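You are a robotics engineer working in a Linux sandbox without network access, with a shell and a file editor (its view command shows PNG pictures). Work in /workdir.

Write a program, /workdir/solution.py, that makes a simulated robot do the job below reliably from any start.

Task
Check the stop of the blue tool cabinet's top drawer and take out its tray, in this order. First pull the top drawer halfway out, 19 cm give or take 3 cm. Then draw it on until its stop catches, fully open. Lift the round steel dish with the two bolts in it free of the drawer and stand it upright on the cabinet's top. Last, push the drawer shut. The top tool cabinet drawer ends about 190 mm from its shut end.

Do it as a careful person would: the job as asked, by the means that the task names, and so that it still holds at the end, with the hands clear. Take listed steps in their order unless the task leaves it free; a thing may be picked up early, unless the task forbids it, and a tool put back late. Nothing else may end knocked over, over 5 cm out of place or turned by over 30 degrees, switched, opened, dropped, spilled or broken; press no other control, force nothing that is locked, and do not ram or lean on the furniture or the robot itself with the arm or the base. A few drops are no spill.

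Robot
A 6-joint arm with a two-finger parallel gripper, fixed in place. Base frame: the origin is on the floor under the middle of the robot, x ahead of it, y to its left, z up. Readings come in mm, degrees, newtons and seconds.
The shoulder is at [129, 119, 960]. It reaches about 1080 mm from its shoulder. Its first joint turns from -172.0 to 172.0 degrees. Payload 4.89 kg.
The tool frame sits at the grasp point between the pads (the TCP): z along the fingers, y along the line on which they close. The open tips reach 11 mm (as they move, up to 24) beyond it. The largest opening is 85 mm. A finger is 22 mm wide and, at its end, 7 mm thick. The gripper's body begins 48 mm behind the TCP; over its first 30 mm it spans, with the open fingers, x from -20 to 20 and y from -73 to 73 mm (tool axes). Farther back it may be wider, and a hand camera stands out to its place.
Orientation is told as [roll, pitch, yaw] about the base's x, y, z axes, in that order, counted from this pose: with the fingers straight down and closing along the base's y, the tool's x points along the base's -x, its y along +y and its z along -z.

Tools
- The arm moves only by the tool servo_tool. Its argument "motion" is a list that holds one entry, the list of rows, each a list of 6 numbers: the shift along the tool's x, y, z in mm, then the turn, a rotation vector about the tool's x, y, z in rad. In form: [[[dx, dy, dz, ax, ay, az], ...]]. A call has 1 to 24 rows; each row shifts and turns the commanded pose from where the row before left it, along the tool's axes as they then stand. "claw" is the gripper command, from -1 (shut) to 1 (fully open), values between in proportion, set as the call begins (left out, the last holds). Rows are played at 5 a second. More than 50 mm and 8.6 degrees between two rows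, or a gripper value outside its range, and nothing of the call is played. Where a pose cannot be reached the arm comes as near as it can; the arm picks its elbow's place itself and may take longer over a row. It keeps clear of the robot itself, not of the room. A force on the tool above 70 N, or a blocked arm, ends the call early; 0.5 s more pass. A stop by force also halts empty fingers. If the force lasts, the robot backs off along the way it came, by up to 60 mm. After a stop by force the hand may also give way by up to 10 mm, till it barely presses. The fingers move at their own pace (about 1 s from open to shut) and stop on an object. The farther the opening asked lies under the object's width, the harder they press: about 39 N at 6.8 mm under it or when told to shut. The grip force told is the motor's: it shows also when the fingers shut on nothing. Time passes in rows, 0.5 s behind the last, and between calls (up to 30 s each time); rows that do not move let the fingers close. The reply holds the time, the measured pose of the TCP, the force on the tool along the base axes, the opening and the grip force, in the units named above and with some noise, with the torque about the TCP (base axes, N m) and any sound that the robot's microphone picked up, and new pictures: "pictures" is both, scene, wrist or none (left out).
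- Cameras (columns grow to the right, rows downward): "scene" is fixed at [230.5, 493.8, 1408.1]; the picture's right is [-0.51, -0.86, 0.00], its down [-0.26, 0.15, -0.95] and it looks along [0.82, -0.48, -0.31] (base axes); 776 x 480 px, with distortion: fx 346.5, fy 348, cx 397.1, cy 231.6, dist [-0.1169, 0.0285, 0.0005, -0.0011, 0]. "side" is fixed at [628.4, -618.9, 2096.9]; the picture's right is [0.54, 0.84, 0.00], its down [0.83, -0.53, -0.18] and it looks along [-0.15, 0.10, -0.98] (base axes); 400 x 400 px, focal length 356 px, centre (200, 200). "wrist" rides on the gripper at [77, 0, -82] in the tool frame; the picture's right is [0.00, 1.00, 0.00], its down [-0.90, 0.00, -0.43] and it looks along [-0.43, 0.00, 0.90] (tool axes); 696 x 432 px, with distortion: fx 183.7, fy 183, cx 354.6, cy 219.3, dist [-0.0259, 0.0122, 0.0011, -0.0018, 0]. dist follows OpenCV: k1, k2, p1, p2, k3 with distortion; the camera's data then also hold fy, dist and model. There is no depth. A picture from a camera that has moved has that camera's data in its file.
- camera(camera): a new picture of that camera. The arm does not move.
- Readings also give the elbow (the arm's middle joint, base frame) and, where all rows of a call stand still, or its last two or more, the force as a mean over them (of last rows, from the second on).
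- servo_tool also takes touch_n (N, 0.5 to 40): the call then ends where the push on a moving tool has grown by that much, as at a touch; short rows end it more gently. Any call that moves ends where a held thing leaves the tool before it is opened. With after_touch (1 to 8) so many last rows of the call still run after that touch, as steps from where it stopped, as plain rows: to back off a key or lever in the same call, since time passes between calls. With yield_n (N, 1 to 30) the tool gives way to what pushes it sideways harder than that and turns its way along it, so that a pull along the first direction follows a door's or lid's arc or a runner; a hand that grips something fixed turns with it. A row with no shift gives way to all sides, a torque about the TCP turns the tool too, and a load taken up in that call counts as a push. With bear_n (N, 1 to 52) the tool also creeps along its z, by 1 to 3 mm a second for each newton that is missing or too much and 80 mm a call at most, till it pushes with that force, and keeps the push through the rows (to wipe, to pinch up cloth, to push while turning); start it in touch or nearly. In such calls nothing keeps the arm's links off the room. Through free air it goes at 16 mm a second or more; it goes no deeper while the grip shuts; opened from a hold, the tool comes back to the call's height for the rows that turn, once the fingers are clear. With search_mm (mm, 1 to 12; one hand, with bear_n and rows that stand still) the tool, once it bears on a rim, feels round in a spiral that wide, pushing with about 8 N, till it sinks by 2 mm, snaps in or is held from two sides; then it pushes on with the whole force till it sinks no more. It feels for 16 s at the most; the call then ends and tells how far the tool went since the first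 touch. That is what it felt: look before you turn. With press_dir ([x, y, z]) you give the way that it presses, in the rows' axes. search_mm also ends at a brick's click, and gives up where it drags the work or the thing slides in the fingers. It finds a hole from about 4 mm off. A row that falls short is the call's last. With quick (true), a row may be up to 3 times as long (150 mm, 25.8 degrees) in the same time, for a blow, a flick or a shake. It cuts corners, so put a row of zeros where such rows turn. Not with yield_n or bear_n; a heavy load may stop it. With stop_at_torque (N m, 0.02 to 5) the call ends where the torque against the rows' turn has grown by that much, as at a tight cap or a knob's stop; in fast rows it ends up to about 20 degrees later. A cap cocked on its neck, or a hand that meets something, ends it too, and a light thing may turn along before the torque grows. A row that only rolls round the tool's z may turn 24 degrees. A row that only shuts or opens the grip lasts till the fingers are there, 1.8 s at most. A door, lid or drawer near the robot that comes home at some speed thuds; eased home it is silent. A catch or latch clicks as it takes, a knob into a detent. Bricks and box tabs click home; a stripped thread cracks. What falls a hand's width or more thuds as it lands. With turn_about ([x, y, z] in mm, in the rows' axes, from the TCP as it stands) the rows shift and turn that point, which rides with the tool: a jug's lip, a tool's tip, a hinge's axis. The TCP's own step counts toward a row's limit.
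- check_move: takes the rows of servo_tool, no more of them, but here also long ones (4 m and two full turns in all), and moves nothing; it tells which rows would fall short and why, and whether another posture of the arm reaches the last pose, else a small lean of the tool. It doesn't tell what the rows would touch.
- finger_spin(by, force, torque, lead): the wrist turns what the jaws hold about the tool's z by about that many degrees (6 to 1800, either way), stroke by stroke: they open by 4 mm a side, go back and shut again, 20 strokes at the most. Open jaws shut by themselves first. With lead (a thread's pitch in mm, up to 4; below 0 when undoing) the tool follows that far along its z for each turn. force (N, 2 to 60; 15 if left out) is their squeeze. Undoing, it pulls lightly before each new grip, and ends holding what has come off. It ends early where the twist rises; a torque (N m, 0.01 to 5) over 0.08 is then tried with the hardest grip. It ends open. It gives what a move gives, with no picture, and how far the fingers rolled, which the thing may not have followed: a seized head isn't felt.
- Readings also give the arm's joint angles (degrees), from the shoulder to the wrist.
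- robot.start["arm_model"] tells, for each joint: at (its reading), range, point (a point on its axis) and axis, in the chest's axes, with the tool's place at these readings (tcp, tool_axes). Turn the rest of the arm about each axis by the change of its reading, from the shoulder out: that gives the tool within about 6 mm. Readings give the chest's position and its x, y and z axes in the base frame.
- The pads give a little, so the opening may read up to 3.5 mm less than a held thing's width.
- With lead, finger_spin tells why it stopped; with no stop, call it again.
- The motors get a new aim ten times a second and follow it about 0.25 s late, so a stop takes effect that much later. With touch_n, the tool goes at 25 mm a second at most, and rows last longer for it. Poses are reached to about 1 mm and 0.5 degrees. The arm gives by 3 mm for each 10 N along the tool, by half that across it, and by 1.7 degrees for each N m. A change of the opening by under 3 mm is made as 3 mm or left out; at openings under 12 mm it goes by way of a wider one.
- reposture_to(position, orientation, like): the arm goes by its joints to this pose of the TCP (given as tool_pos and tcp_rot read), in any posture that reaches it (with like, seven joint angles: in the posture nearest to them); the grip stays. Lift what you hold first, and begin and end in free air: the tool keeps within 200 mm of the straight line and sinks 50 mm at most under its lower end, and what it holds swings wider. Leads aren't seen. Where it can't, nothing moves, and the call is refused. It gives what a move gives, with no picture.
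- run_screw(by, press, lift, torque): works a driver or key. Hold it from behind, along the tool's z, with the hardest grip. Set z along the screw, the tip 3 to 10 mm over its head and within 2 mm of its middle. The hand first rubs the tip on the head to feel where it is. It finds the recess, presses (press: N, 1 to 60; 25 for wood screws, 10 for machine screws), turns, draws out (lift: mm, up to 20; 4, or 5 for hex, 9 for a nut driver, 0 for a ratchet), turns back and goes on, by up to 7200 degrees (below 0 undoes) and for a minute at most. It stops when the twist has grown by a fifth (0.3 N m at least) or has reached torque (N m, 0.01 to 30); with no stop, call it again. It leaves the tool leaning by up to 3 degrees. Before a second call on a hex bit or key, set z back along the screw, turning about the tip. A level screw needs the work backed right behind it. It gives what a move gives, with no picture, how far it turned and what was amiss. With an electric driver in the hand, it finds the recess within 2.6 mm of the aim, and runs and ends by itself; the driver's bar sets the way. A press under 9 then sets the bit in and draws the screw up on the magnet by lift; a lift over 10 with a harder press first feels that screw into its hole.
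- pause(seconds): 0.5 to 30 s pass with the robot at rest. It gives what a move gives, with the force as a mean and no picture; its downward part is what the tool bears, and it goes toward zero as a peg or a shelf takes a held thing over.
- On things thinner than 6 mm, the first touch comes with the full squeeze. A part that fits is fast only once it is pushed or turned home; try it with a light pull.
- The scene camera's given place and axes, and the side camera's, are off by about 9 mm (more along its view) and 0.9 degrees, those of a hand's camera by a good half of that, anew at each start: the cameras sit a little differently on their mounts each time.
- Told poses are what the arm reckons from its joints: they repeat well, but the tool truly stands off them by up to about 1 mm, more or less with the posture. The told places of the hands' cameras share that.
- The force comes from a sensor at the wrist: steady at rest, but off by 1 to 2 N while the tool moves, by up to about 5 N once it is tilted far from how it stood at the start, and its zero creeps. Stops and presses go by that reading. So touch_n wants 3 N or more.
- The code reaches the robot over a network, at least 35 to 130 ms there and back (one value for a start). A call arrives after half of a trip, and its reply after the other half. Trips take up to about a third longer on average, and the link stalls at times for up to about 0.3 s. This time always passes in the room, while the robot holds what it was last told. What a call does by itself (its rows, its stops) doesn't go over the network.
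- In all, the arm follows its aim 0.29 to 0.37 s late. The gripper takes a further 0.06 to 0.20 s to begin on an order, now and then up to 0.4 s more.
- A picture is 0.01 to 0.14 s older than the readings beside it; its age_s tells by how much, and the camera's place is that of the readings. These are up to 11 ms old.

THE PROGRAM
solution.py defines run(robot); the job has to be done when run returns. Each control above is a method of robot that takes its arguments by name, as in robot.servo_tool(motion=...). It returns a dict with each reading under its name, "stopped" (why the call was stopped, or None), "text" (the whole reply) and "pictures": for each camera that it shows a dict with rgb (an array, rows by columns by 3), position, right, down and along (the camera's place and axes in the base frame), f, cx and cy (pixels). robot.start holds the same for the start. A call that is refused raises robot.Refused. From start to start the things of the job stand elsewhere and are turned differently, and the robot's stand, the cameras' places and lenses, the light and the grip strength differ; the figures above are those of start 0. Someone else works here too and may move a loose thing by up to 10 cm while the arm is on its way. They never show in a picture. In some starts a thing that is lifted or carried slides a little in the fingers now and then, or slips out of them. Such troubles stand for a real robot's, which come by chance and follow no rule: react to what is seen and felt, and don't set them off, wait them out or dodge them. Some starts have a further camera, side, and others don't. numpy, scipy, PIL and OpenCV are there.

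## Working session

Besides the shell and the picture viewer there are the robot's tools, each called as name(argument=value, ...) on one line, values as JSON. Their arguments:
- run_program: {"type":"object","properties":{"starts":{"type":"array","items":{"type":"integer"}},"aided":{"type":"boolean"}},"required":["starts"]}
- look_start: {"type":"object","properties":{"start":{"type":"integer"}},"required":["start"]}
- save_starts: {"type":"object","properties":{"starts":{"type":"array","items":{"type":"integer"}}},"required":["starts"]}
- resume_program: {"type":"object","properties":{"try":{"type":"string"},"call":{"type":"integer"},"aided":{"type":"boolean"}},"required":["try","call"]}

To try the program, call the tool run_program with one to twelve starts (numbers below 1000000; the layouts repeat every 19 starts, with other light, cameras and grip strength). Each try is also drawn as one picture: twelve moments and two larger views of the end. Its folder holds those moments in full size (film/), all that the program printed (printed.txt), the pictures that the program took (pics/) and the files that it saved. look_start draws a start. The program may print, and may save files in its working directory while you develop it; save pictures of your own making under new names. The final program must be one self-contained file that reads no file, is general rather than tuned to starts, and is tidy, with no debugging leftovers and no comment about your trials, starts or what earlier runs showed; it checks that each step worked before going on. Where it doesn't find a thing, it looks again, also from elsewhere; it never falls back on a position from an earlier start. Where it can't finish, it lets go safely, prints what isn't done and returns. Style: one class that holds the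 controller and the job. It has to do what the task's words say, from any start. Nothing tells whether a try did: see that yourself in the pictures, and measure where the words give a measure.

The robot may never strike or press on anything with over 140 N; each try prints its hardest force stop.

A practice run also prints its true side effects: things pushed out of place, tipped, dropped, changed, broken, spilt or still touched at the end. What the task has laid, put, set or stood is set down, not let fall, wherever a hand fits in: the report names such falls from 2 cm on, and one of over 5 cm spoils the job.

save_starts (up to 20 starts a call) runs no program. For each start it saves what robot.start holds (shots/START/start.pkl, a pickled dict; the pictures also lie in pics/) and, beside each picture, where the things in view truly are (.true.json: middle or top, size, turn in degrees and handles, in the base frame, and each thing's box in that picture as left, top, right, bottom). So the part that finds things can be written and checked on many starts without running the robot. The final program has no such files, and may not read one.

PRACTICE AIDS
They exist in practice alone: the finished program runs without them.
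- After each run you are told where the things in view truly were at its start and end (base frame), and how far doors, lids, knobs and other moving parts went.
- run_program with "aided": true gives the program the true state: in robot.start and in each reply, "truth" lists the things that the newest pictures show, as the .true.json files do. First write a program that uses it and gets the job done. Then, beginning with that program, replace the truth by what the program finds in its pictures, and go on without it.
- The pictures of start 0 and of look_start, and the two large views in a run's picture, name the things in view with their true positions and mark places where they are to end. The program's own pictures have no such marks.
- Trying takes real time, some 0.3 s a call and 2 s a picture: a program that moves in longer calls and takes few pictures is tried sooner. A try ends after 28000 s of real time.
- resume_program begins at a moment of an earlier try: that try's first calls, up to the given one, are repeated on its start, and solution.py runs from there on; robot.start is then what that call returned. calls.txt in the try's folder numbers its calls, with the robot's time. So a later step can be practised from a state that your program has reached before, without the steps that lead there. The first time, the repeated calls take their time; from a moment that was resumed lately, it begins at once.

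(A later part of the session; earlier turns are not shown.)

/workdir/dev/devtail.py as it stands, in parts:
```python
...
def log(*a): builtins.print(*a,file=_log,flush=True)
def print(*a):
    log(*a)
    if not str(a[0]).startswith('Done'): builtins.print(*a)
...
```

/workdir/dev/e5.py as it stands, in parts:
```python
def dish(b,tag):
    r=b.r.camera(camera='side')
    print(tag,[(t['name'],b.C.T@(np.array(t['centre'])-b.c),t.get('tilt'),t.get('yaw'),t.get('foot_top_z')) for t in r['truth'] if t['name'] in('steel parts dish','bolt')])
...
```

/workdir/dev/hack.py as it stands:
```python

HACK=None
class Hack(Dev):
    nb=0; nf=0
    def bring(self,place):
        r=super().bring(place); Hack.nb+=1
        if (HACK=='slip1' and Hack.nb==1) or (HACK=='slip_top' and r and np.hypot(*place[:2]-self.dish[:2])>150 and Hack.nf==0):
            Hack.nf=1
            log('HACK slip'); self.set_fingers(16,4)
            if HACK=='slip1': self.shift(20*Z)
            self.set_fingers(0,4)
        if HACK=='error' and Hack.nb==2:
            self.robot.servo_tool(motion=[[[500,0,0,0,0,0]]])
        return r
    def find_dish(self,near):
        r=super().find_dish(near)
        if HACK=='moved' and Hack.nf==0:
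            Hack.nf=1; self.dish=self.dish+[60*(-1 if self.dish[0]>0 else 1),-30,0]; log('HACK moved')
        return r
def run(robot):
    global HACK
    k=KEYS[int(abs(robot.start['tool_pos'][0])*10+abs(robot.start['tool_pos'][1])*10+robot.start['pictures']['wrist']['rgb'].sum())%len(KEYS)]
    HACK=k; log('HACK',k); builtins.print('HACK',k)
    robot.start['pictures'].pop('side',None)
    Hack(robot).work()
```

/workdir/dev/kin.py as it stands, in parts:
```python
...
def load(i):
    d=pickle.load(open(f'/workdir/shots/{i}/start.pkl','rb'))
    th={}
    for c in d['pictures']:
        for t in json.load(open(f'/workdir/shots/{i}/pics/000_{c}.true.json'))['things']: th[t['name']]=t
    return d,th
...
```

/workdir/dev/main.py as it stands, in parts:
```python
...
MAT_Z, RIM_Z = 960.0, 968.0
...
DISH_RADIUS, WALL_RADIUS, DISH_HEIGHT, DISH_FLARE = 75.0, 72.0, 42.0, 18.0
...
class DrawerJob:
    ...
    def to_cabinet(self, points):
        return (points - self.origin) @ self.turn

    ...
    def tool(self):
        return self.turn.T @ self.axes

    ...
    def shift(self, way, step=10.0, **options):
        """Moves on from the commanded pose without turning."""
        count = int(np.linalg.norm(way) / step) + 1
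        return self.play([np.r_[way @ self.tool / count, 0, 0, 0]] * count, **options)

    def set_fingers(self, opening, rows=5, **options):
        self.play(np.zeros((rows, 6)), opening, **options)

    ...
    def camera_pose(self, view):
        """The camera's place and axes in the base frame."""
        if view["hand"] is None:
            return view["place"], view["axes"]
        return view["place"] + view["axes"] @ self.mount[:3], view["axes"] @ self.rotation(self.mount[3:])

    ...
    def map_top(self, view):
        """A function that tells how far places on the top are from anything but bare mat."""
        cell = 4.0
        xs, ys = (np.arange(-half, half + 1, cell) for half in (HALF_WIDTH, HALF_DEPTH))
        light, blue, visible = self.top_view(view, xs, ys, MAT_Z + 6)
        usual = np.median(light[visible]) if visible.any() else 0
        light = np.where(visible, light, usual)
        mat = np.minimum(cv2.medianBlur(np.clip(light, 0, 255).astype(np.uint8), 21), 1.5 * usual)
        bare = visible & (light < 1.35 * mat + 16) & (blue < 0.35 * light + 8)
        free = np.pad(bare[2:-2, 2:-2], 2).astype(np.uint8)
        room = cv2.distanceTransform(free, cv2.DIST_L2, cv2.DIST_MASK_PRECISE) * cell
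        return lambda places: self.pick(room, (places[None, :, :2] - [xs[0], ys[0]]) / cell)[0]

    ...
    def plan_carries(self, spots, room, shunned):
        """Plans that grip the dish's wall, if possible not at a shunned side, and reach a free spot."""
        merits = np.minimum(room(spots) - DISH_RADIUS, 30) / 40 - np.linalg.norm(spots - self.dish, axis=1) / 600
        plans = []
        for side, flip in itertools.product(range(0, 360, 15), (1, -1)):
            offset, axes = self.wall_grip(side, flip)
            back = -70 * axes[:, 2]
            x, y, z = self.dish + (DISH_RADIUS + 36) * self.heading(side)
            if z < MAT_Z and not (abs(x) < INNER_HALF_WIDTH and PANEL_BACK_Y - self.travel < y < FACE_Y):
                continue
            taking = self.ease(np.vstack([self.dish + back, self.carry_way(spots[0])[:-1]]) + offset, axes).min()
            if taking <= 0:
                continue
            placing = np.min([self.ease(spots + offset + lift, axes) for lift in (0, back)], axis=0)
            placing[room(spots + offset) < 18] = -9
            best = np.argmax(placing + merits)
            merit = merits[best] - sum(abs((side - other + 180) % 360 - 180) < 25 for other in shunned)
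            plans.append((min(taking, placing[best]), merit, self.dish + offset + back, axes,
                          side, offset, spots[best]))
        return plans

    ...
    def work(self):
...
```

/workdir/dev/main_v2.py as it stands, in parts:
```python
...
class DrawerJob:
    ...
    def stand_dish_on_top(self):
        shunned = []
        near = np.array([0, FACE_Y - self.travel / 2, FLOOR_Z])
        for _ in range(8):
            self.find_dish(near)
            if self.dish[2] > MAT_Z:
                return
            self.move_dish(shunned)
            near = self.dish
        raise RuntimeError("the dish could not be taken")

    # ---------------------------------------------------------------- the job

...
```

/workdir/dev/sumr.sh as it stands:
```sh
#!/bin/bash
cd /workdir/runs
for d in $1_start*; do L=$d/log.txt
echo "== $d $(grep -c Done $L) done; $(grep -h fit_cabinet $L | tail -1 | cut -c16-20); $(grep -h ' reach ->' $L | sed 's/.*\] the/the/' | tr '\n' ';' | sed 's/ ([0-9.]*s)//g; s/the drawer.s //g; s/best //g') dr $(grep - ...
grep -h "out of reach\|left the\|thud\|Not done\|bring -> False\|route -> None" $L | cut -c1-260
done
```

```bash
cd /workdir/runs; for d in 01[234]_start*; do echo -n "$d: "; grep -B2 "see_hang\|check_hold" $d/log.txt | grep -o "look v[0-9]* w [0-9.]*" | awk '{print $4}' | tr '\n' ' '; grep -B3 "check_hold" $d/log.txt | grep -o "look v[0-9]* w [0-9.]*" | awk '{print $4}' | tr '\n' ' '; echo; done; grep -h "left the tool" 014_start104/calls.txt | head; sed -n 40,62p 014_start104/calls.txt | cut -c1-200; cd ../dev; python - <<'EOF'
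import pickle,cv2,numpy as np
ims=[]
for f in ['014_start104/v11','014_start104/v15','014_start104/v16','014_start104/v20']:
    v=pickle.load(open('/workdir/runs/'+f+'.pkl','rb')); im=cv2.resize(v['P']['rgb'],None,fx=2,fy=2,interpolation=cv2.INTER_CUBIC)[200:700,300:1100]; ims.append(im)
cv2.imwrite('/workdir/pics/z.png',np.vstack([np.hstack(ims[:2]),np.hstack(ims[2:])])[:,:,::-1])
EOF
```

```text
012_start19: 4.8 4.8 4.4 4.4 
012_start21: 3.0 3.0 3.0 3.0 
012_start24: 2.7 2.7 2.7 2.7 2.7 
012_start26: 5.2 5.2 5.2 5.2 5.2 
012_start27: 2.8 2.8 2.8 2.8 
012_start30: 2.7 2.7 2.7 2.7 
012_start33: 4.4 4.4 4.4 4.4 4.4 
012_start34: 4.8 4.8 4.8 4.8 4.8 
012_start36: 4.4 4.4 4.4 2.8 2.8 
012_start37: 4.8 4.8 4.8 4.8 
013_start101: 2.9 2.9 2.9 3.1 3.1 2.9 
013_start102: 5.3 5.3 5.3 5.3 
013_start103: 3.2 3.2 3.2 2.9 
013_start104: 4.8 4.8 4.4 4.4 
013_start105: 4.4 4.4 4.4 4.4 
013_start106: 5.2 5.2 5.2 5.2 5.2 
013_start107: 5.1 5.1 5.1 5.1 5.1 
013_start108: 5.1 5.1 5.1 5.1 5.1 
013_start109: 4.5 4.5 4.5 4.5 4.5 
013_start110: 2.7 2.7 2.7 2.7 
013_start111: 2.9 2.9 2.9 2.9 
013_start112: 4.7 4.7 4.7 4.7 
014_start104: 4.8 4.8 2.8 5.2 5.2 5.2 4.4 4.4 
014_start108: 5.1 4.8 4.8 4.8 4.8 
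40 85.6 s servo_tool
41 85.8 s camera
42 87.7 s servo_tool
43 89.0 s servo_tool
44 90.9 s servo_tool
45 93.8 s servo_tool
46 94.9 s servo_tool
47 97.0 s servo_tool
48 99.2 s servo_tool
49 102.9 s servo_tool
50 103.0 s camera
51 105.8 s servo_tool
52 105.9 s camera
53 110.1 s servo_tool
54 110.1 s camera
55 114.9 s servo_tool
56 117.6 s servo_tool
57 119.1 s servo_tool
58 120.2 s servo_tool
59 120.5 s camera
60 123.4 s servo_tool
61 124.5 s servo_tool
62 126.6 s servo_tool
```

View /workdir/pics/z.png

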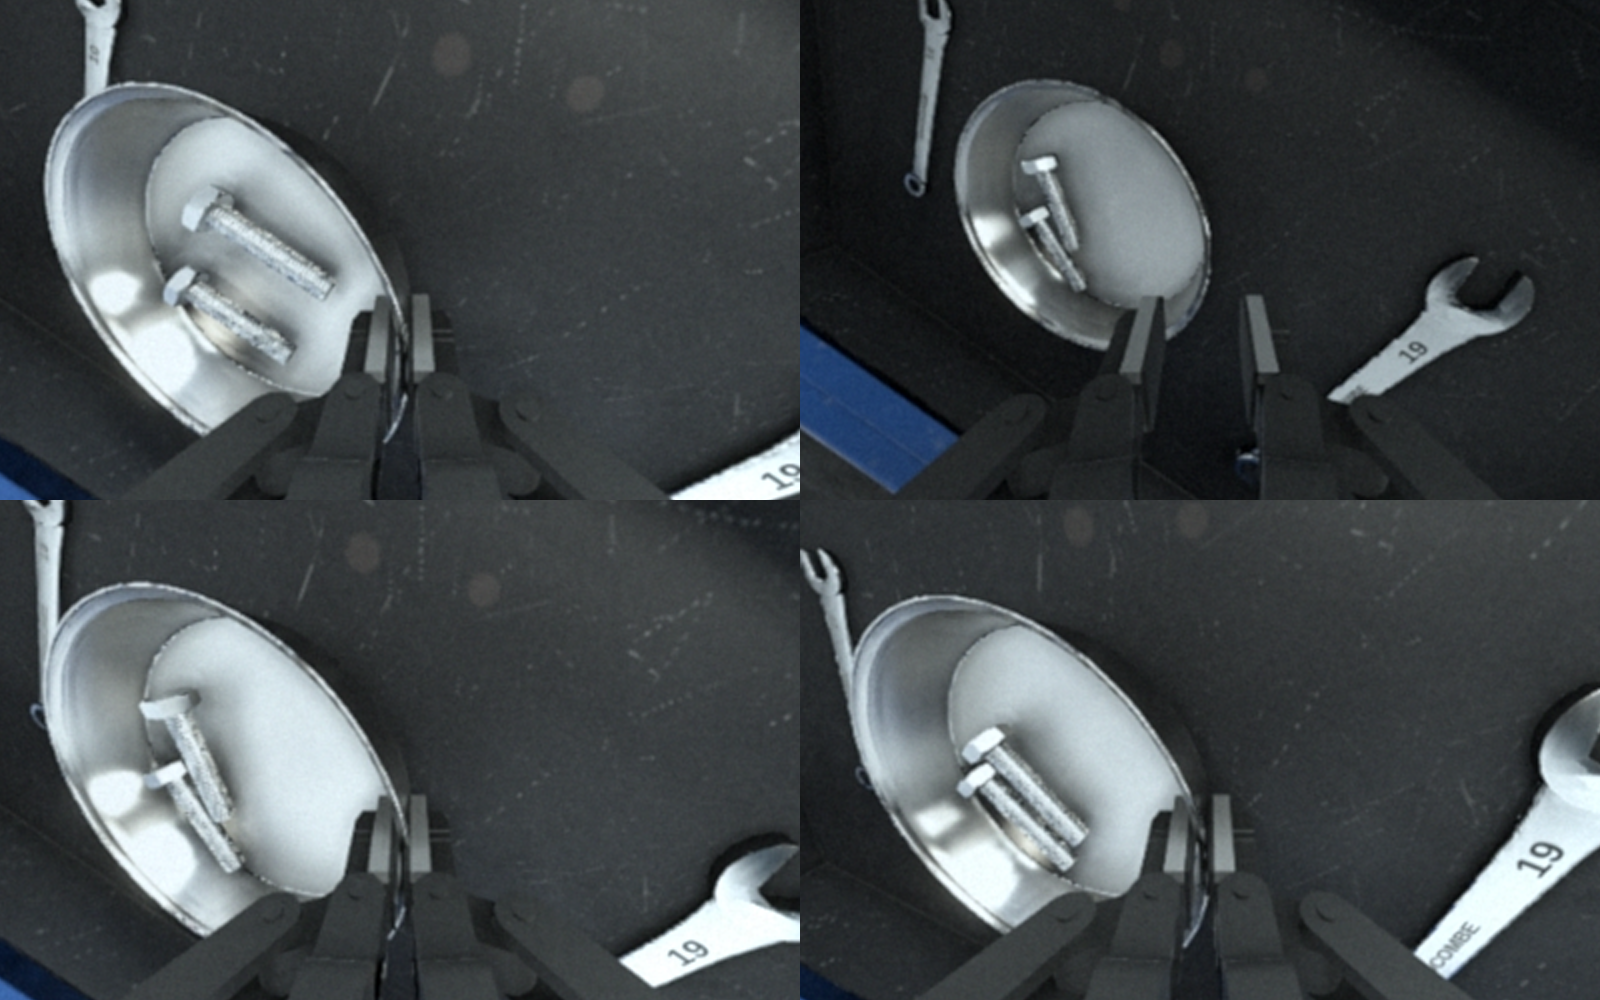

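```bash
cd /workdir/dev; (cat main.py devtail.py; echo "KEYS=['slip_top','moved','error']"; cat hack.py) > ../solution.py
```

```text
(no output)
```

run_program(starts=[101,102,103,105,106,107])

```text
start 101: the program ran to its end; ended at 163 s after 68 calls; force stops 0; side effects: steel parts dish was let fall 3 cm into its place; picture: runs/015_start101/film.png
truly, at the start (base frame, mm): top tool cabinet drawer middle [250.0, -919.0, 872.0], slid to 0.0 (shut 0.0, open 375.0); tool cabinet top top [250.0, -1018.0, 960.0], turned 180.0 degrees
truly, at the end (base frame, mm): top tool cabinet drawer middle [250.0, -919.0, 872.0], slid to -0.0 (shut 0.0, open 375.0); steel parts dish middle [235.0, -902.0, 981.0], turned -4.0 degrees; tool cabinet top top [250.0, -1018.0, 960.0], turned 180.0 degrees; bolt middle [235.0, -882.0, 983.0], turned -6.0 degrees; bolt middle [235.0, -923.0, 983.0], turned -5.0 degrees; bolt middle [340.0, -890.0, 969.0], turned 101.0 degrees; bolt middle [380.0, -970.0, 969.0], turned 20.0 degrees; second tool cabinet drawer middle [250.0, -919.0, 779.0], slid to 0.0 (shut 0.0, open 375.0)
truly, parts that move: top tool cabinet drawer slides from 0 (shut) to 375 (open) mm: 0 at the start, 0 to 375 on the way, -0 at the end; second tool cabinet drawer slides from 0 (shut) to 375 (open) mm: 0 at the start, 0 to 0 on the way, 0 at the end; third tool cabinet drawer slides from 0 (shut) to 375 (open) mm: 0 at the start, 0 to 0 on the way, 0 at the end; fourth tool cabinet drawer slides from 0 (shut) to 375 (open) mm: 0 at the start, 0 to 0 on the way, 0 at the end
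HACK slip_top

start 102: the program ran to its end; ended at 113 s after 49 calls; force stops 0; side effects: none; picture: runs/015_start102/film.png
truly, at the start (base frame, mm): top tool cabinet drawer middle [850.0, 519.0, 872.0], slid to 0.0 (shut 0.0, open 375.0); tool cabinet top top [850.0, 618.0, 960.0], turned 0.0 degrees
truly, at the end (base frame, mm): top tool cabinet drawer middle [850.0, 144.0, 872.0], slid to 374.9 (shut 0.0, open 375.0); steel parts dish middle [849.0, 271.0, 873.0], turned -179.0 degrees; tool cabinet top top [850.0, 618.0, 960.0], turned 0.0 degrees; bolt middle [849.0, 293.0, 875.0], turned -179.0 degrees; bolt middle [849.0, 249.0, 875.0], turned -179.0 degrees; spanner middle [640.0, 270.0, 857.0], turned -90.0 degrees; bolt middle [760.0, 490.0, 969.0], turned -79.0 degrees; bolt middle [720.0, 570.0, 969.0], turned -160.0 degrees; second tool cabinet drawer middle [850.0, 519.0, 779.0], slid to 0.0 (shut 0.0, open 375.0); spanner middle [1060.0, 234.0, 855.0], turned -90.0 degrees; third tool cabinet drawer middle [850.0, 519.0, 685.0], slid to 0.0 (shut 0.0, open 375.0); fourth tool cabinet drawer middle [850.0, 519.0, 592.0], slid to 0.0 (shut 0.0, open 375.0); folded cleaning cloth middle [625.0, 690.0, 970.0], turned 180.0 degrees
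truly, parts that move: top tool cabinet drawer slides from 0 (shut) to 375 (open) mm: 0 at the start, 0 to 375 on the way, 374.9 at the end; second tool cabinet drawer slides from 0 (shut) to 375 (open) mm: 0 at the start, 0 to 0 on the way, 0 at the end; third tool cabinet drawer slides from 0 (shut) to 375 (open) mm: 0 at the start, 0 to 0 on the way, 0 at the end; fourth tool cabinet drawer slides from 0 (shut) to 375 (open) mm: 0 at the start, 0 to 0 on the way, 0 at the end
HACK error
Not done: stand the dish on the top, push the drawer shut (row 1 steps farther than a row can; nothing moved).

start 103: the program ran to its end; ended at 123 s after 53 calls; force stops 0; side effects: none; picture: runs/015_start103/film.png
truly, at the start (base frame, mm): top tool cabinet drawer middle [163.0, 897.0, 872.0], slid to 0.0 (shut 0.0, open 375.0); tool cabinet top top [93.0, 967.0, 960.0], turned 45.0 degrees; bolt middle [120.0, 813.0, 969.0], turned -34.0 degrees
truly, at the end (base frame, mm): top tool cabinet drawer middle [428.0, 632.0, 872.0], slid to 375.0 (shut 0.0, open 375.0); steel parts dish middle [415.0, 640.0, 873.0], turned -137.0 degrees; tool cabinet top top [93.0, 967.0, 960.0], turned 45.0 degrees; bolt middle [400.0, 656.0, 875.0], turned -137.0 degrees; bolt middle [430.0, 624.0, 875.0], turned -137.0 degrees; spanner middle [269.0, 495.0, 857.0], turned -45.0 degrees; bolt middle [120.0, 813.0, 969.0], turned -34.0 degrees; spanner middle [513.0, 844.0, 855.0], turned -45.0 degrees; second tool cabinet drawer middle [163.0, 897.0, 779.0], slid to 0.0 (shut 0.0, open 375.0); bolt middle [35.0, 841.0, 969.0], turned -115.0 degrees; third tool cabinet drawer middle [163.0, 897.0, 685.0], slid to 0.0 (shut 0.0, open 375.0)
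truly, parts that move: top tool cabinet drawer slides from 0 (shut) to 375 (open) mm: 0 at the start, 0 to 375 on the way, 375 at the end; second tool cabinet drawer slides from 0 (shut) to 375 (open) mm: 0 at the start, 0 to 0 on the way, 0 at the end; third tool cabinet drawer slides from 0 (shut) to 375 (open) mm: 0 at the start, 0 to 0 on the way, 0 at the end; fourth tool cabinet drawer slides from 0 (shut) to 375 (open) mm: 0 at the start, 0 to 0 on the way, 0 at the end
HACK error
Not done: stand the dish on the top, push the drawer shut (row 1 steps farther than a row can; nothing moved).

start 105: the program ran to its end; ended at 114 s after 49 calls; force stops 0; side effects: none; picture: runs/015_start105/film.png
truly, at the start (base frame, mm): top tool cabinet drawer middle [163.0, 968.0, 872.0], slid to 0.0 (shut 0.0, open 375.0); tool cabinet top top [93.0, 1038.0, 960.0], turned 45.0 degrees
truly, at the end (base frame, mm): top tool cabinet drawer middle [428.0, 703.0, 872.0], slid to 375.0 (shut 0.0, open 375.0); steel parts dish middle [340.0, 744.0, 873.0], turned -133.0 degrees; tool cabinet top top [93.0, 1038.0, 960.0], turned 45.0 degrees; bolt middle [356.0, 728.0, 875.0], turned -133.0 degrees; bolt middle [324.0, 759.0, 875.0], turned -133.0 degrees; spanner middle [195.0, 596.0, 857.0], turned -45.0 degrees; bolt middle [120.0, 884.0, 969.0], turned -34.0 degrees; spanner middle [513.0, 915.0, 855.0], turned -45.0 degrees; bolt middle [35.0, 912.0, 969.0], turned -115.0 degrees; second tool cabinet drawer middle [163.0, 968.0, 779.0], slid to 0.0 (shut 0.0, open 375.0); third tool cabinet drawer middle [163.0, 968.0, 685.0], slid to 0.0 (shut 0.0, open 375.0)
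truly, parts that move: top tool cabinet drawer slides from 0 (shut) to 375 (open) mm: 0 at the start, 0 to 375 on the way, 375 at the end; second tool cabinet drawer slides from 0 (shut) to 375 (open) mm: 0 at the start, 0 to 0 on the way, 0 at the end; third tool cabinet drawer slides from 0 (shut) to 375 (open) mm: 0 at the start, 0 to 0 on the way, 0 at the end; fourth tool cabinet drawer slides from 0 (shut) to 375 (open) mm: 0 at the start, 0 to 0 on the way, 0 at the end
HACK error
Not done: stand the dish on the top, push the drawer shut (row 1 steps farther than a row can; nothing moved).

start 106: the program ran to its end; ended at 161 s after 66 calls; force stops 0; side effects: none; picture: runs/015_start106/film.png
truly, at the start (base frame, mm): top tool cabinet drawer middle [128.0, 933.0, 872.0], slid to 0.0 (shut 0.0, open 375.0); tool cabinet top top [58.0, 1003.0, 960.0], turned 45.0 degrees
truly, at the end (base frame, mm): top tool cabinet drawer middle [128.0, 933.0, 872.0], slid to -0.0 (shut 0.0, open 375.0); steel parts dish middle [158.0, 947.0, 981.0], turned -136.0 degrees; tool cabinet top top [58.0, 1003.0, 960.0], turned 45.0 degrees; bolt middle [85.0, 849.0, 969.0], turned -34.0 degrees; bolt middle [181.0, 938.0, 983.0], turned -136.0 degrees; bolt middle [152.0, 971.0, 983.0], turned -137.0 degrees; bolt middle [0.0, 877.0, 969.0], turned -115.0 degrees; folded cleaning cloth middle [-152.0, 894.0, 970.0], turned -135.0 degrees; second tool cabinet drawer middle [128.0, 933.0, 779.0], slid to 0.0 (shut 0.0, open 375.0)
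truly, parts that move: top tool cabinet drawer slides from 0 (shut) to 375 (open) mm: 0 at the start, 0 to 375 on the way, -0 at the end; second tool cabinet drawer slides from 0 (shut) to 375 (open) mm: 0 at the start, 0 to 0 on the way, 0 at the end; third tool cabinet drawer slides from 0 (shut) to 375 (open) mm: 0 at the start, 0 to 0 on the way, 0 at the end; fourth tool cabinet drawer slides from 0 (shut) to 375 (open) mm: 0 at the start, 0 to 0 on the way, 0 at the end
HACK slip_top

start 107: the program ran to its end; ended at 161 s after 67 calls; force stops 0; side effects: none; picture: runs/015_start107/film.png
truly, at the start (base frame, mm): top tool cabinet drawer middle [128.0, 933.0, 872.0], slid to 0.0 (shut 0.0, open 375.0); tool cabinet top top [58.0, 1003.0, 960.0], turned 45.0 degrees
truly, at the end (base frame, mm): top tool cabinet drawer middle [128.0, 933.0, 872.0], slid to -0.0 (shut 0.0, open 375.0); steel parts dish middle [153.0, 944.0, 981.0], turned -135.0 degrees; tool cabinet top top [58.0, 1003.0, 960.0], turned 45.0 degrees; bolt middle [85.0, 849.0, 969.0], turned -34.0 degrees; bolt middle [168.0, 929.0, 983.0], turned -135.0 degrees; bolt middle [137.0, 960.0, 983.0], turned -135.0 degrees; bolt middle [0.0, 877.0, 969.0], turned -115.0 degrees; folded cleaning cloth middle [-152.0, 894.0, 970.0], turned -135.0 degrees; second tool cabinet drawer middle [128.0, 933.0, 779.0], slid to 0.0 (shut 0.0, open 375.0)
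truly, parts that move: top tool cabinet drawer slides from 0 (shut) to 375 (open) mm: 0 at the start, 0 to 375 on the way, -0 at the end; second tool cabinet drawer slides from 0 (shut) to 375 (open) mm: 0 at the start, 0 to 0 on the way, 0 at the end; third tool cabinet drawer slides from 0 (shut) to 375 (open) mm: 0 at the start, 0 to 0 on the way, 0 at the end; fourth tool cabinet drawer slides from 0 (shut) to 375 (open) mm: 0 at the start, 0 to 0 on the way, 0 at the end
HACK moved
```

```bash
cd /workdir/dev; cat > hack.py <<'EOF'

HACK=None
class Hack(Dev):
    nl=0; nf=0; ns=0
    def lower(self,depth):
        Hack.nl+=1
        if Hack.nl==1: log('HACK blocked'); return 2000
        return super().lower(depth)
    def find_dish(self,near):
        r=super().find_dish(near)
        if r[2]>960 and Hack.nf==0:
            Hack.nf=1; r=r.copy(); r[3]=5; log('HACK regrasp')
        return r
    def search_cabinet(self,v):
        Hack.ns+=1; r=super().search_cabinet(v)
        return 0 if Hack.ns<=NS else r
def run(robot):
    global NS
    NS=int(robot.start['pictures']['wrist']['rgb'].sum())%6+1; builtins.print('NS',NS)
    robot.start['pictures'].pop('side',None)
    Hack(robot).work()
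EOF
(cat main.py devtail.py hack.py) > ../solution.py
```

```text
(no output)
```

run_program(starts=[101,102,103,109,110,111])

```text
start 101: the program ran to its end; ended at 287 s after 137 calls; force stops 0; side effects: none; picture: runs/016_start101/film.png
truly, at the start (base frame, mm): top tool cabinet drawer middle [250.0, -919.0, 872.0], slid to 0.0 (shut 0.0, open 375.0); tool cabinet top top [250.0, -1018.0, 960.0], turned 180.0 degrees
truly, at the end (base frame, mm): top tool cabinet drawer middle [250.0, -919.0, 872.0], slid to -0.0 (shut 0.0, open 375.0); steel parts dish middle [52.0, -907.0, 981.0], turned -5.0 degrees; tool cabinet top top [250.0, -1018.0, 960.0], turned 180.0 degrees; bolt middle [340.0, -890.0, 969.0], turned 101.0 degrees; bolt middle [54.0, -885.0, 983.0], turned -4.0 degrees; bolt middle [51.0, -929.0, 983.0], turned -4.0 degrees; bolt middle [380.0, -970.0, 969.0], turned 20.0 degrees; second tool cabinet drawer middle [250.0, -919.0, 779.0], slid to 0.0 (shut 0.0, open 375.0)
truly, parts that move: top tool cabinet drawer slides from 0 (shut) to 375 (open) mm: 0 at the start, 0 to 375 on the way, -0 at the end; second tool cabinet drawer slides from 0 (shut) to 375 (open) mm: 0 at the start, 0 to 0 on the way, 0 at the end; third tool cabinet drawer slides from 0 (shut) to 375 (open) mm: 0 at the start, 0 to 0 on the way, 0 at the end; fourth tool cabinet drawer slides from 0 (shut) to 375 (open) mm: 0 at the start, 0 to 0 on the way, 0 at the end
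NS 4

start 102: the program ran to its end; ended at 316 s after 136 calls; force stops 0; side effects: none; picture: runs/016_start102/film.png
truly, at the start (base frame, mm): top tool cabinet drawer middle [850.0, 519.0, 872.0], slid to 0.0 (shut 0.0, open 375.0); tool cabinet top top [850.0, 618.0, 960.0], turned 0.0 degrees
truly, at the end (base frame, mm): top tool cabinet drawer middle [850.0, 519.0, 872.0], slid to -0.0 (shut 0.0, open 375.0); steel parts dish middle [800.0, 677.0, 981.0], turned 179.0 degrees; tool cabinet top top [850.0, 618.0, 960.0], turned 0.0 degrees; bolt middle [760.0, 490.0, 969.0], turned -79.0 degrees; bolt middle [720.0, 570.0, 969.0], turned -160.0 degrees; bolt middle [799.0, 655.0, 983.0], turned 179.0 degrees; bolt middle [800.0, 699.0, 983.0], turned 179.0 degrees; folded cleaning cloth middle [625.0, 690.0, 970.0], turned 180.0 degrees; second tool cabinet drawer middle [850.0, 519.0, 779.0], slid to 0.0 (shut 0.0, open 375.0)
truly, parts that move: top tool cabinet drawer slides from 0 (shut) to 375 (open) mm: 0 at the start, 0 to 375 on the way, -0 at the end; second tool cabinet drawer slides from 0 (shut) to 375 (open) mm: 0 at the start, 0 to 0 on the way, 0 at the end; third tool cabinet drawer slides from 0 (shut) to 375 (open) mm: 0 at the start, 0 to 0 on the way, 0 at the end; fourth tool cabinet drawer slides from 0 (shut) to 375 (open) mm: 0 at the start, 0 to 0 on the way, 0 at the end
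NS 5

start 103: the program ran to its end; ended at 295 s after 122 calls; force stops 0; side effects: none; picture: runs/016_start103/film.png
truly, at the start (base frame, mm): top tool cabinet drawer middle [163.0, 897.0, 872.0], slid to 0.0 (shut 0.0, open 375.0); tool cabinet top top [93.0, 967.0, 960.0], turned 45.0 degrees; bolt middle [120.0, 813.0, 969.0], turned -34.0 degrees
truly, at the end (base frame, mm): top tool cabinet drawer middle [163.0, 897.0, 872.0], slid to -0.0 (shut 0.0, open 375.0); steel parts dish middle [10.0, 996.0, 981.0], turned -136.0 degrees; tool cabinet top top [93.0, 967.0, 960.0], turned 45.0 degrees; bolt middle [120.0, 813.0, 969.0], turned -34.0 degrees; bolt middle [35.0, 841.0, 969.0], turned -115.0 degrees; bolt middle [25.0, 981.0, 983.0], turned -136.0 degrees; bolt middle [-6.0, 1012.0, 983.0], turned -136.0 degrees; folded cleaning cloth middle [-117.0, 859.0, 970.0], turned -135.0 degrees; second tool cabinet drawer middle [163.0, 897.0, 779.0], slid to 0.0 (shut 0.0, open 375.0)
truly, parts that move: top tool cabinet drawer slides from 0 (shut) to 375 (open) mm: 0 at the start, 0 to 375 on the way, -0 at the end; second tool cabinet drawer slides from 0 (shut) to 375 (open) mm: 0 at the start, 0 to 0 on the way, 0 at the end; third tool cabinet drawer slides from 0 (shut) to 375 (open) mm: 0 at the start, 0 to 0 on the way, 0 at the end; fourth tool cabinet drawer slides from 0 (shut) to 375 (open) mm: 0 at the start, 0 to 0 on the way, 0 at the end
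NS 1

start 109: the program ran to its end; ended at 234 s after 99 calls; force stops 0; side effects: none; picture: runs/016_start109/film.png
truly, at the start (base frame, mm): top tool cabinet drawer middle [234.0, 968.0, 872.0], slid to 0.0 (shut 0.0, open 375.0); tool cabinet top top [164.0, 1038.0, 960.0], turned 45.0 degrees
truly, at the end (base frame, mm): top tool cabinet drawer middle [499.0, 703.0, 872.0], slid to 375.0 (shut 0.0, open 375.0); steel parts dish middle [261.0, 972.0, 981.0], turned -142.0 degrees; tool cabinet top top [164.0, 1038.0, 960.0], turned 45.0 degrees; bolt middle [191.0, 884.0, 969.0], turned -34.0 degrees; bolt middle [106.0, 912.0, 969.0], turned -115.0 degrees; bolt middle [274.0, 955.0, 983.0], turned -141.0 degrees; bolt middle [247.0, 989.0, 983.0], turned -141.0 degrees; folded cleaning cloth middle [-46.0, 930.0, 970.0], turned -135.0 degrees
truly, parts that move: top tool cabinet drawer slides from 0 (shut) to 375 (open) mm: 0 at the start, 0 to 375 on the way, 375 at the end; second tool cabinet drawer slides from 0 (shut) to 375 (open) mm: 0 at the start, 0 to 0 on the way, 0 at the end; third tool cabinet drawer slides from 0 (shut) to 375 (open) mm: 0 at the start, 0 to 0 on the way, 0 at the end; fourth tool cabinet drawer slides from 0 (shut) to 375 (open) mm: 0 at the start, 0 to 0 on the way, 0 at the end
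NS 3
Not done: stand the dish on the top, push the drawer shut (the arm finds no way to the dish).

start 110: the program ran to its end; ended at 222 s after 102 calls; force stops 0; side effects: none; picture: runs/016_start110/film.png
truly, at the start (base frame, mm): top tool cabinet drawer middle [92.0, 968.0, 872.0], slid to 0.0 (shut 0.0, open 375.0); tool cabinet top top [23.0, 1038.0, 960.0], turned 45.0 degrees
truly, at the end (base frame, mm): top tool cabinet drawer middle [358.0, 703.0, 872.0], slid to 375.0 (shut 0.0, open 375.0); steel parts dish middle [121.0, 979.0, 981.0], turned -143.0 degrees; tool cabinet top top [23.0, 1038.0, 960.0], turned 45.0 degrees; bolt middle [50.0, 884.0, 969.0], turned -34.0 degrees; bolt middle [134.0, 962.0, 983.0], turned -142.0 degrees; bolt middle [-35.0, 912.0, 969.0], turned -115.0 degrees; bolt middle [107.0, 997.0, 983.0], turned -142.0 degrees; folded cleaning cloth middle [-187.0, 930.0, 970.0], turned -135.0 degrees
truly, parts that move: top tool cabinet drawer slides from 0 (shut) to 375 (open) mm: 0 at the start, 0 to 375 on the way, 375 at the end; second tool cabinet drawer slides from 0 (shut) to 375 (open) mm: 0 at the start, 0 to 0 on the way, 0 at the end; third tool cabinet drawer slides from 0 (shut) to 375 (open) mm: 0 at the start, 0 to 0 on the way, 0 at the end; fourth tool cabinet drawer slides from 0 (shut) to 375 (open) mm: 0 at the start, 0 to 0 on the way, 0 at the end
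NS 3
Not done: stand the dish on the top, push the drawer shut (the arm finds no way to the dish).

start 111: the program ran to its end; ended at 339 s after 141 calls; force stops 0; side effects: none; picture: runs/016_start111/film.png
truly, at the start (base frame, mm): top tool cabinet drawer middle [800.0, 619.0, 872.0], slid to 0.0 (shut 0.0, open 375.0); tool cabinet top top [800.0, 718.0, 960.0], turned 0.0 degrees
truly, at the end (base frame, mm): top tool cabinet drawer middle [800.0, 619.0, 872.0], slid to -0.0 (shut 0.0, open 375.0); steel parts dish middle [738.0, 765.0, 981.0], turned -175.0 degrees; tool cabinet top top [800.0, 718.0, 960.0], turned 0.0 degrees; bolt middle [710.0, 590.0, 969.0], turned -79.0 degrees; bolt middle [670.0, 670.0, 969.0], turned -160.0 degrees; bolt middle [739.0, 743.0, 983.0], turned -174.0 degrees; bolt middle [735.0, 787.0, 983.0], turned -175.0 degrees; folded cleaning cloth middle [575.0, 790.0, 970.0], turned 180.0 degrees; second tool cabinet drawer middle [800.0, 619.0, 779.0], slid to 0.0 (shut 0.0, open 375.0)
truly, parts that move: top tool cabinet drawer slides from 0 (shut) to 375 (open) mm: 0 at the start, 0 to 375 on the way, -0 at the end; second tool cabinet drawer slides from 0 (shut) to 375 (open) mm: 0 at the start, 0 to 0 on the way, 0 at the end; third tool cabinet drawer slides from 0 (shut) to 375 (open) mm: 0 at the start, 0 to 0 on the way, 0 at the end; fourth tool cabinet drawer slides from 0 (shut) to 375 (open) mm: 0 at the start, 0 to 0 on the way, 0 at the end
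NS 5
```

```bash
cd /workdir/dev; ./sumr.sh 016 | cut -c1-420; grep -h "fit_dish" ../runs/01[23]_start*/log.txt | awk '{gsub(/[\[\]]/," "); if ($5>990 && $5<1010 && $8>0.65) print $5-1002, $6, $7, $8}' | sort -n | awk 'NR<=3 || NR>=40' | tail -12
```

```text
== 016_start101 5 done;  0.93; pull [(0.95, -0.11)];front [(1.0, 0.0)];the dish [(1.0, 0.36)];the dish [(1.0, 0.36)];the dish [(1.0, 0.43)];pull [(1.0, 0.05)]; dr -1.0 187.0 373.0 -1.0  hang -2.2 -2.2 -2.2 -2.2 -2.2 -2.2 -2.2 -2.2 -2.2 -2.2 -0.1 -0.1 -0.1 -0.1 -0.1 -0.5 -0.5 -0.5 -0.5 
== 016_start102 5 done;  0.97; pull [(0.94, -0.18)];front [(1.0, 0.0)];the dish [(1.0, 0.31)];the dish [(1.0, 0.31)];the dish [(0.96, 0.25)];pull [(1.0, 0.1)]; dr -1.0 184.0 372.0 -1.0  hang -1.3 -1.3 -1.3 -1.3 -1.3 -1.3 -1.3 -1.3 -1.1 -1.1 -1.1 -1.1 -1.1 1.6 1.6 1.6 1.6 
   t42 n48  p [-1156.   -220.9  1384.6] F [ 0.7 -0.6 -0.1] w 85.1 0.2 q [118   0  62  85  91   0] ["out of reach, approached as far as the arm can: row 22 (row 22: the arm would meet the robot's body; short by "]
== 016_start103 5 done;  0.97; pull [(0.93, -0.13)];front [(1.0, 0.0)];the dish [(1.0, 0.14)];the dish [(1.0, 0.14)];the dish [(1.0, 0.42)];pull [(1.0, 0.1)]; dr -1.0 185.0 373.0 -1.0  hang -0.8 -0.8 -0.8 -0.8 -0.8 -6.3 -0.3 -0.3 -0.6 -0.6 -0.6 -0.6 2.1 2.1 2.1 2.1 
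== 016_start109 3 done;  0.97; pull [(0.92, -0.07)];front [(1.0, 0.0)];the dish [(1.0, 0.17)];the dish [(1.0, 0.17)]; dr 0.0 186.0 373.0  hang 1.6 1.6 1.6 1.6 1.6 1.6 1.6 1.6 1.9 1.9 1.9 -6.8 
   t21 n35  p [-793.4 -108.2 1387.2] F [-0.3  0.   0.3] w 85.1 0.1 q [119   0  61  84  90   0] ["out of reach, approached as far as the arm can: row 5 (row 5: the arm would meet the robot's body; short by 27"]
Not done: stand the dish on the top, push the drawer shut (the arm finds no way to the dish).
== 016_start110 3 done;  0.97; pull [(0.94, -0.07)];front [(1.0, 0.0)];the dish [(1.0, 0.25)];the dish [(1.0, 0.25)]; dr -1.0 185.0 373.0  hang 0.3 0.3 0.3 0.3 0.3 0.3 0.3 0.3 1.9 -0.3 -0.3 -0.3 -0.3 
Not done: stand the dish on the top, push the drawer shut (the arm finds no way to the dish).
== 016_start111 5 done;  0.95; pull [(0.94, -0.07)];front [(1.0, 0.0)];the dish [(1.0, 0.13)];the dish [(1.0, 0.13)];the dish [(0.32, 0.01)];pull [(1.0, 0.1)]; dr -1.0 186.0 373.0 -1.0  hang 3.7 3.7 0.0 0.0 0.0 -6.6 -6.6 -7.9 -8.0 1.9 1.9 1.9 1.9 2.2 2.2 -3.8 -5.9 -5.9 -5.9 
-1.5 0.1 -0.2 1.00
-1.5 0.3 -0.3 1.00
-1 0.4 -0.6 1.00
1.2 0.4 -0.5 0.97
1.2 0.6 -0.6 0.97
1.4 0.6 -0.6 0.97
1.5 0.1 -1.1 0.98
1.6 0.2 -0.8 1.00
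```

View /workdir/runs/016_start109/film.png

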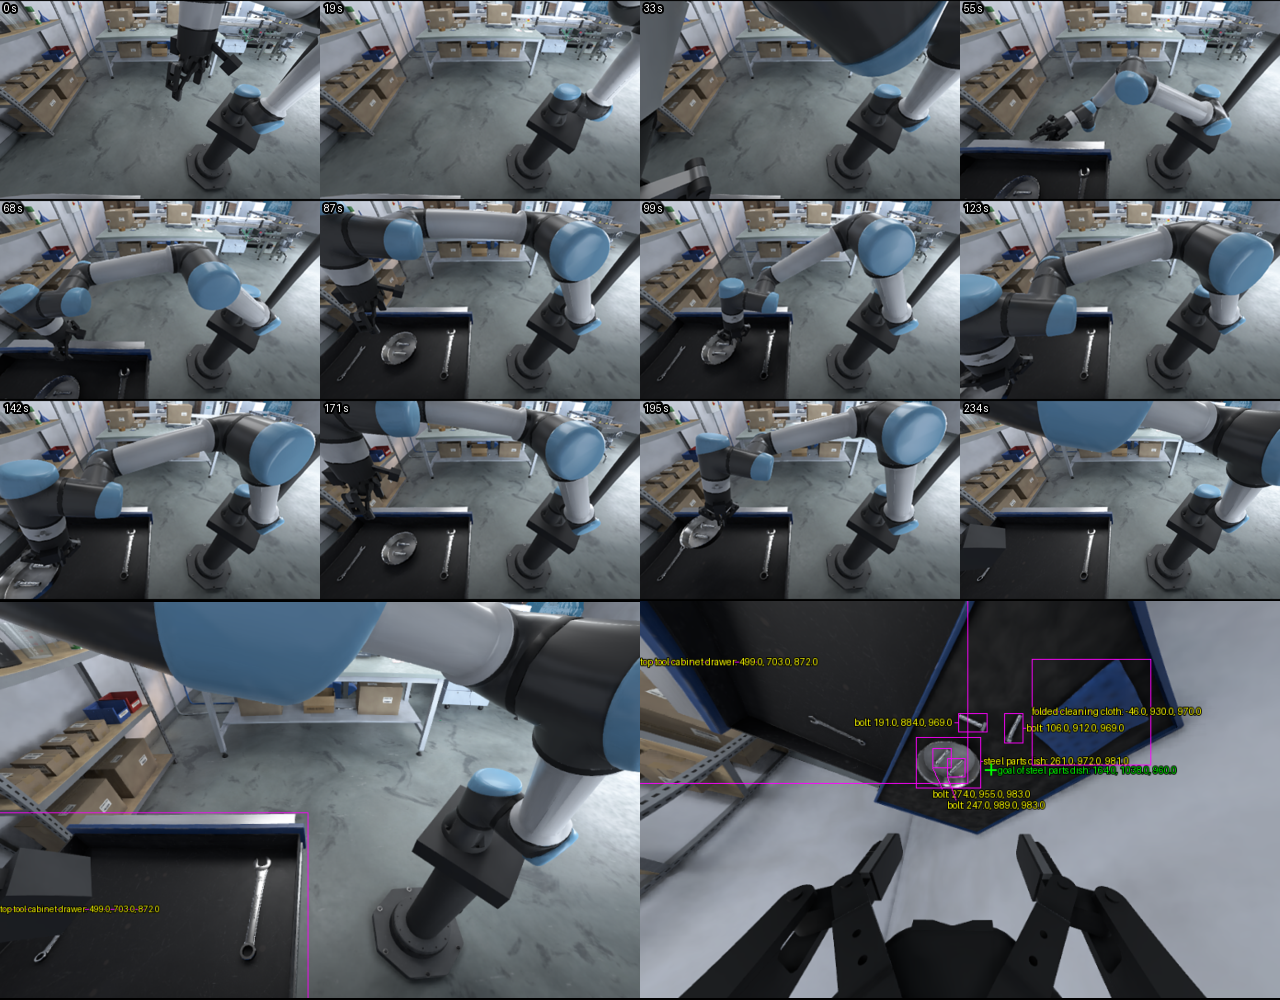

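```bash
cd /workdir/dev; python - <<'EOF'
s=open('main.py').read()
s=s.replace('''        """A function that tells how far places on the top are from anything but bare mat."""''',
'''        """A function that tells how far places on the top are from anything but bare mat and the dish."""''')
s=s.replace('''        free = np.pad(bare[2:-2, 2:-2], 2).astype(np.uint8)
''','''        if self.dish[2] > MAT_Z:
            eye = self.to_cabinet(self.camera_pose(view)[0])
            behind = eye + (self.dish - eye) * (eye[2] - MAT_Z) / (eye[2] - self.dish[2])
            for x, y, _ in (self.dish, behind):
                bare |= np.hypot(xs - x, ys[:, None] - y) < DISH_RADIUS + 16
        free = np.pad(bare[2:-2, 2:-2], 2).astype(np.uint8)
''')
s=s.replace('''        merits = np.minimum(room(spots) - DISH_RADIUS, 30) / 40 - np.linalg.norm(spots - self.dish, axis=1) / 600
''','''        distances = np.linalg.norm(spots - self.dish, axis=1)
        merits = np.minimum(room(spots) - DISH_RADIUS, 30) / 40 - abs(distances - 100) / 600
''')
open('main.py','w').write(s)
EOF
cat > hack.py <<'EOF'

class Hack(Dev):
    n1=0
    def bring(self,place):
        if place[1]>-200 and Hack.n1==0:
            Hack.n1=1
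            now=self.tcp+self.tool@self.hang[0]
            y=YS[int(self.robot.start['pictures']['wrist']['rgb'].sum())%len(YS)]
            builtins.print('slip at',y)
            super().bring(now+(place-now)*(y-now[1])/(place[1]-now[1]))
            log('HACK slip'); self.set_fingers(30,4); self.shift(-40*self.tool[:,2]); self.set_fingers(0,4)
        return super().bring(place)
YS=[-175,-195,-215]
def run(robot):
    Hack(robot).work()
EOF
(cat main.py devtail.py hack.py) > ../solution.py
```

```text
(no output)
```

run_program(starts=[109,110,111,112])

```text
start 109: the program ran to its end; ended at 148 s after 67 calls; force stops 0; side effects: steel parts dish was let fall 3 cm into its place; picture: runs/017_start109/film.png
truly, at the start (base frame, mm): top tool cabinet drawer middle [234.0, 968.0, 872.0], slid to 0.0 (shut 0.0, open 375.0); tool cabinet top top [164.0, 1038.0, 960.0], turned 45.0 degrees
truly, at the end (base frame, mm): top tool cabinet drawer middle [499.0, 703.0, 872.0], slid to 375.0 (shut 0.0, open 375.0); steel parts dish middle [322.0, 894.0, 990.0], turned -138.0 degrees; tool cabinet top top [164.0, 1038.0, 960.0], turned 45.0 degrees; bolt middle [191.0, 884.0, 969.0], turned -34.0 degrees; bolt middle [106.0, 912.0, 969.0], turned -115.0 degrees; bolt middle [290.0, 914.0, 983.0], turned -145.0 degrees; bolt middle [288.0, 928.0, 981.0], turned -139.0 degrees; folded cleaning cloth middle [-46.0, 930.0, 970.0], turned -135.0 degrees; second tool cabinet drawer middle [234.0, 968.0, 779.0], slid to 0.0 (shut 0.0, open 375.0)
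truly, parts that move: top tool cabinet drawer slides from 0 (shut) to 375 (open) mm: 0 at the start, 0 to 375 on the way, 375 at the end; second tool cabinet drawer slides from 0 (shut) to 375 (open) mm: 0 at the start, 0 to 0 on the way, 0 at the end; third tool cabinet drawer slides from 0 (shut) to 375 (open) mm: 0 at the start, 0 to 0 on the way, 0 at the end; fourth tool cabinet drawer slides from 0 (shut) to 375 (open) mm: 0 at the start, 0 to 0 on the way, 0 at the end
slip at -215
Not done: stand the dish on the top, push the drawer shut (the dish is not to be seen standing in the drawer or on the top).

start 110: the program ran to its end; ended at 342 s after 178 calls; force stops 0; side effects: steel parts dish was let fall 2 cm into its place; picture: runs/017_start110/film.png
truly, at the start (base frame, mm): top tool cabinet drawer middle [92.0, 968.0, 872.0], slid to 0.0 (shut 0.0, open 375.0); tool cabinet top top [23.0, 1038.0, 960.0], turned 45.0 degrees
truly, at the end (base frame, mm): top tool cabinet drawer middle [358.0, 703.0, 872.0], slid to 375.0 (shut 0.0, open 375.0); steel parts dish middle [177.0, 882.0, 991.0], turned -130.0 degrees; tool cabinet top top [23.0, 1038.0, 960.0], turned 45.0 degrees; bolt middle [50.0, 884.0, 969.0], turned -34.0 degrees; bolt middle [-35.0, 912.0, 969.0], turned -115.0 degrees; bolt middle [153.0, 906.0, 984.0], turned -152.0 degrees; bolt middle [145.0, 918.0, 980.0], turned -142.0 degrees; folded cleaning cloth middle [-187.0, 930.0, 970.0], turned -135.0 degrees
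truly, parts that move: top tool cabinet drawer slides from 0 (shut) to 375 (open) mm: 0 at the start, 0 to 375 on the way, 375 at the end; second tool cabinet drawer slides from 0 (shut) to 375 (open) mm: 0 at the start, 0 to 0 on the way, 0 at the end; third tool cabinet drawer slides from 0 (shut) to 375 (open) mm: 0 at the start, 0 to 0 on the way, 0 at the end; fourth tool cabinet drawer slides from 0 (shut) to 375 (open) mm: 0 at the start, 0 to 0 on the way, 0 at the end
slip at -215
Not done: stand the dish on the top, push the drawer shut (the dish could not be set down on the top).

start 111: the program ran to its end; ended at 372 s after 176 calls; force stops 0; side effects: steel parts dish was let fall 3 cm into its place; picture: runs/017_start111/film.png
truly, at the start (base frame, mm): top tool cabinet drawer middle [800.0, 619.0, 872.0], slid to 0.0 (shut 0.0, open 375.0); tool cabinet top top [800.0, 718.0, 960.0], turned 0.0 degrees
truly, at the end (base frame, mm): top tool cabinet drawer middle [800.0, 244.0, 872.0], slid to 374.9 (shut 0.0, open 375.0); steel parts dish middle [822.0, 522.0, 987.0], turned -176.0 degrees; tool cabinet top top [800.0, 718.0, 960.0], turned 0.0 degrees; bolt middle [710.0, 590.0, 969.0], turned -79.0 degrees; bolt middle [670.0, 670.0, 969.0], turned -160.0 degrees; bolt middle [817.0, 563.0, 981.0], turned -165.0 degrees; bolt middle [823.0, 507.0, 991.0], turned -169.0 degrees; folded cleaning cloth middle [575.0, 790.0, 970.0], turned 180.0 degrees
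truly, parts that move: top tool cabinet drawer slides from 0 (shut) to 375 (open) mm: 0 at the start, 0 to 375 on the way, 374.9 at the end; second tool cabinet drawer slides from 0 (shut) to 375 (open) mm: 0 at the start, 0 to 0 on the way, 0 at the end; third tool cabinet drawer slides from 0 (shut) to 375 (open) mm: 0 at the start, 0 to 0 on the way, 0 at the end; fourth tool cabinet drawer slides from 0 (shut) to 375 (open) mm: 0 at the start, 0 to 0 on the way, 0 at the end
slip at -195
Not done: stand the dish on the top, push the drawer shut (the dish could not be set down on the top).

start 112: the program ran to its end; ended at 139 s after 63 calls; force stops 0; side effects: none; picture: runs/017_start112/film.png
truly, at the start (base frame, mm): top tool cabinet drawer middle [199.0, 1004.0, 872.0], slid to 0.0 (shut 0.0, open 375.0); tool cabinet top top [129.0, 1073.0, 960.0], turned 45.0 degrees
truly, at the end (base frame, mm): top tool cabinet drawer middle [464.0, 738.0, 872.0], slid to 375.0 (shut 0.0, open 375.0); steel parts dish middle [308.0, 945.0, 991.0], turned -132.0 degrees; tool cabinet top top [129.0, 1073.0, 960.0], turned 45.0 degrees; bolt middle [156.0, 919.0, 969.0], turned -34.0 degrees; bolt middle [71.0, 948.0, 969.0], turned -115.0 degrees; bolt middle [271.0, 976.0, 980.0], turned -134.0 degrees; bolt middle [287.0, 966.0, 985.0], turned -137.0 degrees; folded cleaning cloth middle [-81.0, 965.0, 970.0], turned -135.0 degrees; spanner middle [330.0, 732.0, 857.0], turned -45.0 degrees; second tool cabinet drawer middle [199.0, 1004.0, 779.0], slid to 0.0 (shut 0.0, open 375.0)
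truly, parts that move: top tool cabinet drawer slides from 0 (shut) to 375 (open) mm: 0 at the start, 0 to 375 on the way, 375 at the end; second tool cabinet drawer slides from 0 (shut) to 375 (open) mm: 0 at the start, 0 to 0 on the way, 0 at the end; third tool cabinet drawer slides from 0 (shut) to 375 (open) mm: 0 at the start, 0 to 0 on the way, 0 at the end; fourth tool cabinet drawer slides from 0 (shut) to 375 (open) mm: 0 at the start, 0 to 0 on the way, 0 at the end
slip at -215
Not done: stand the dish on the top, push the drawer shut (the dish is not to be seen standing in the drawer or on the top).
```

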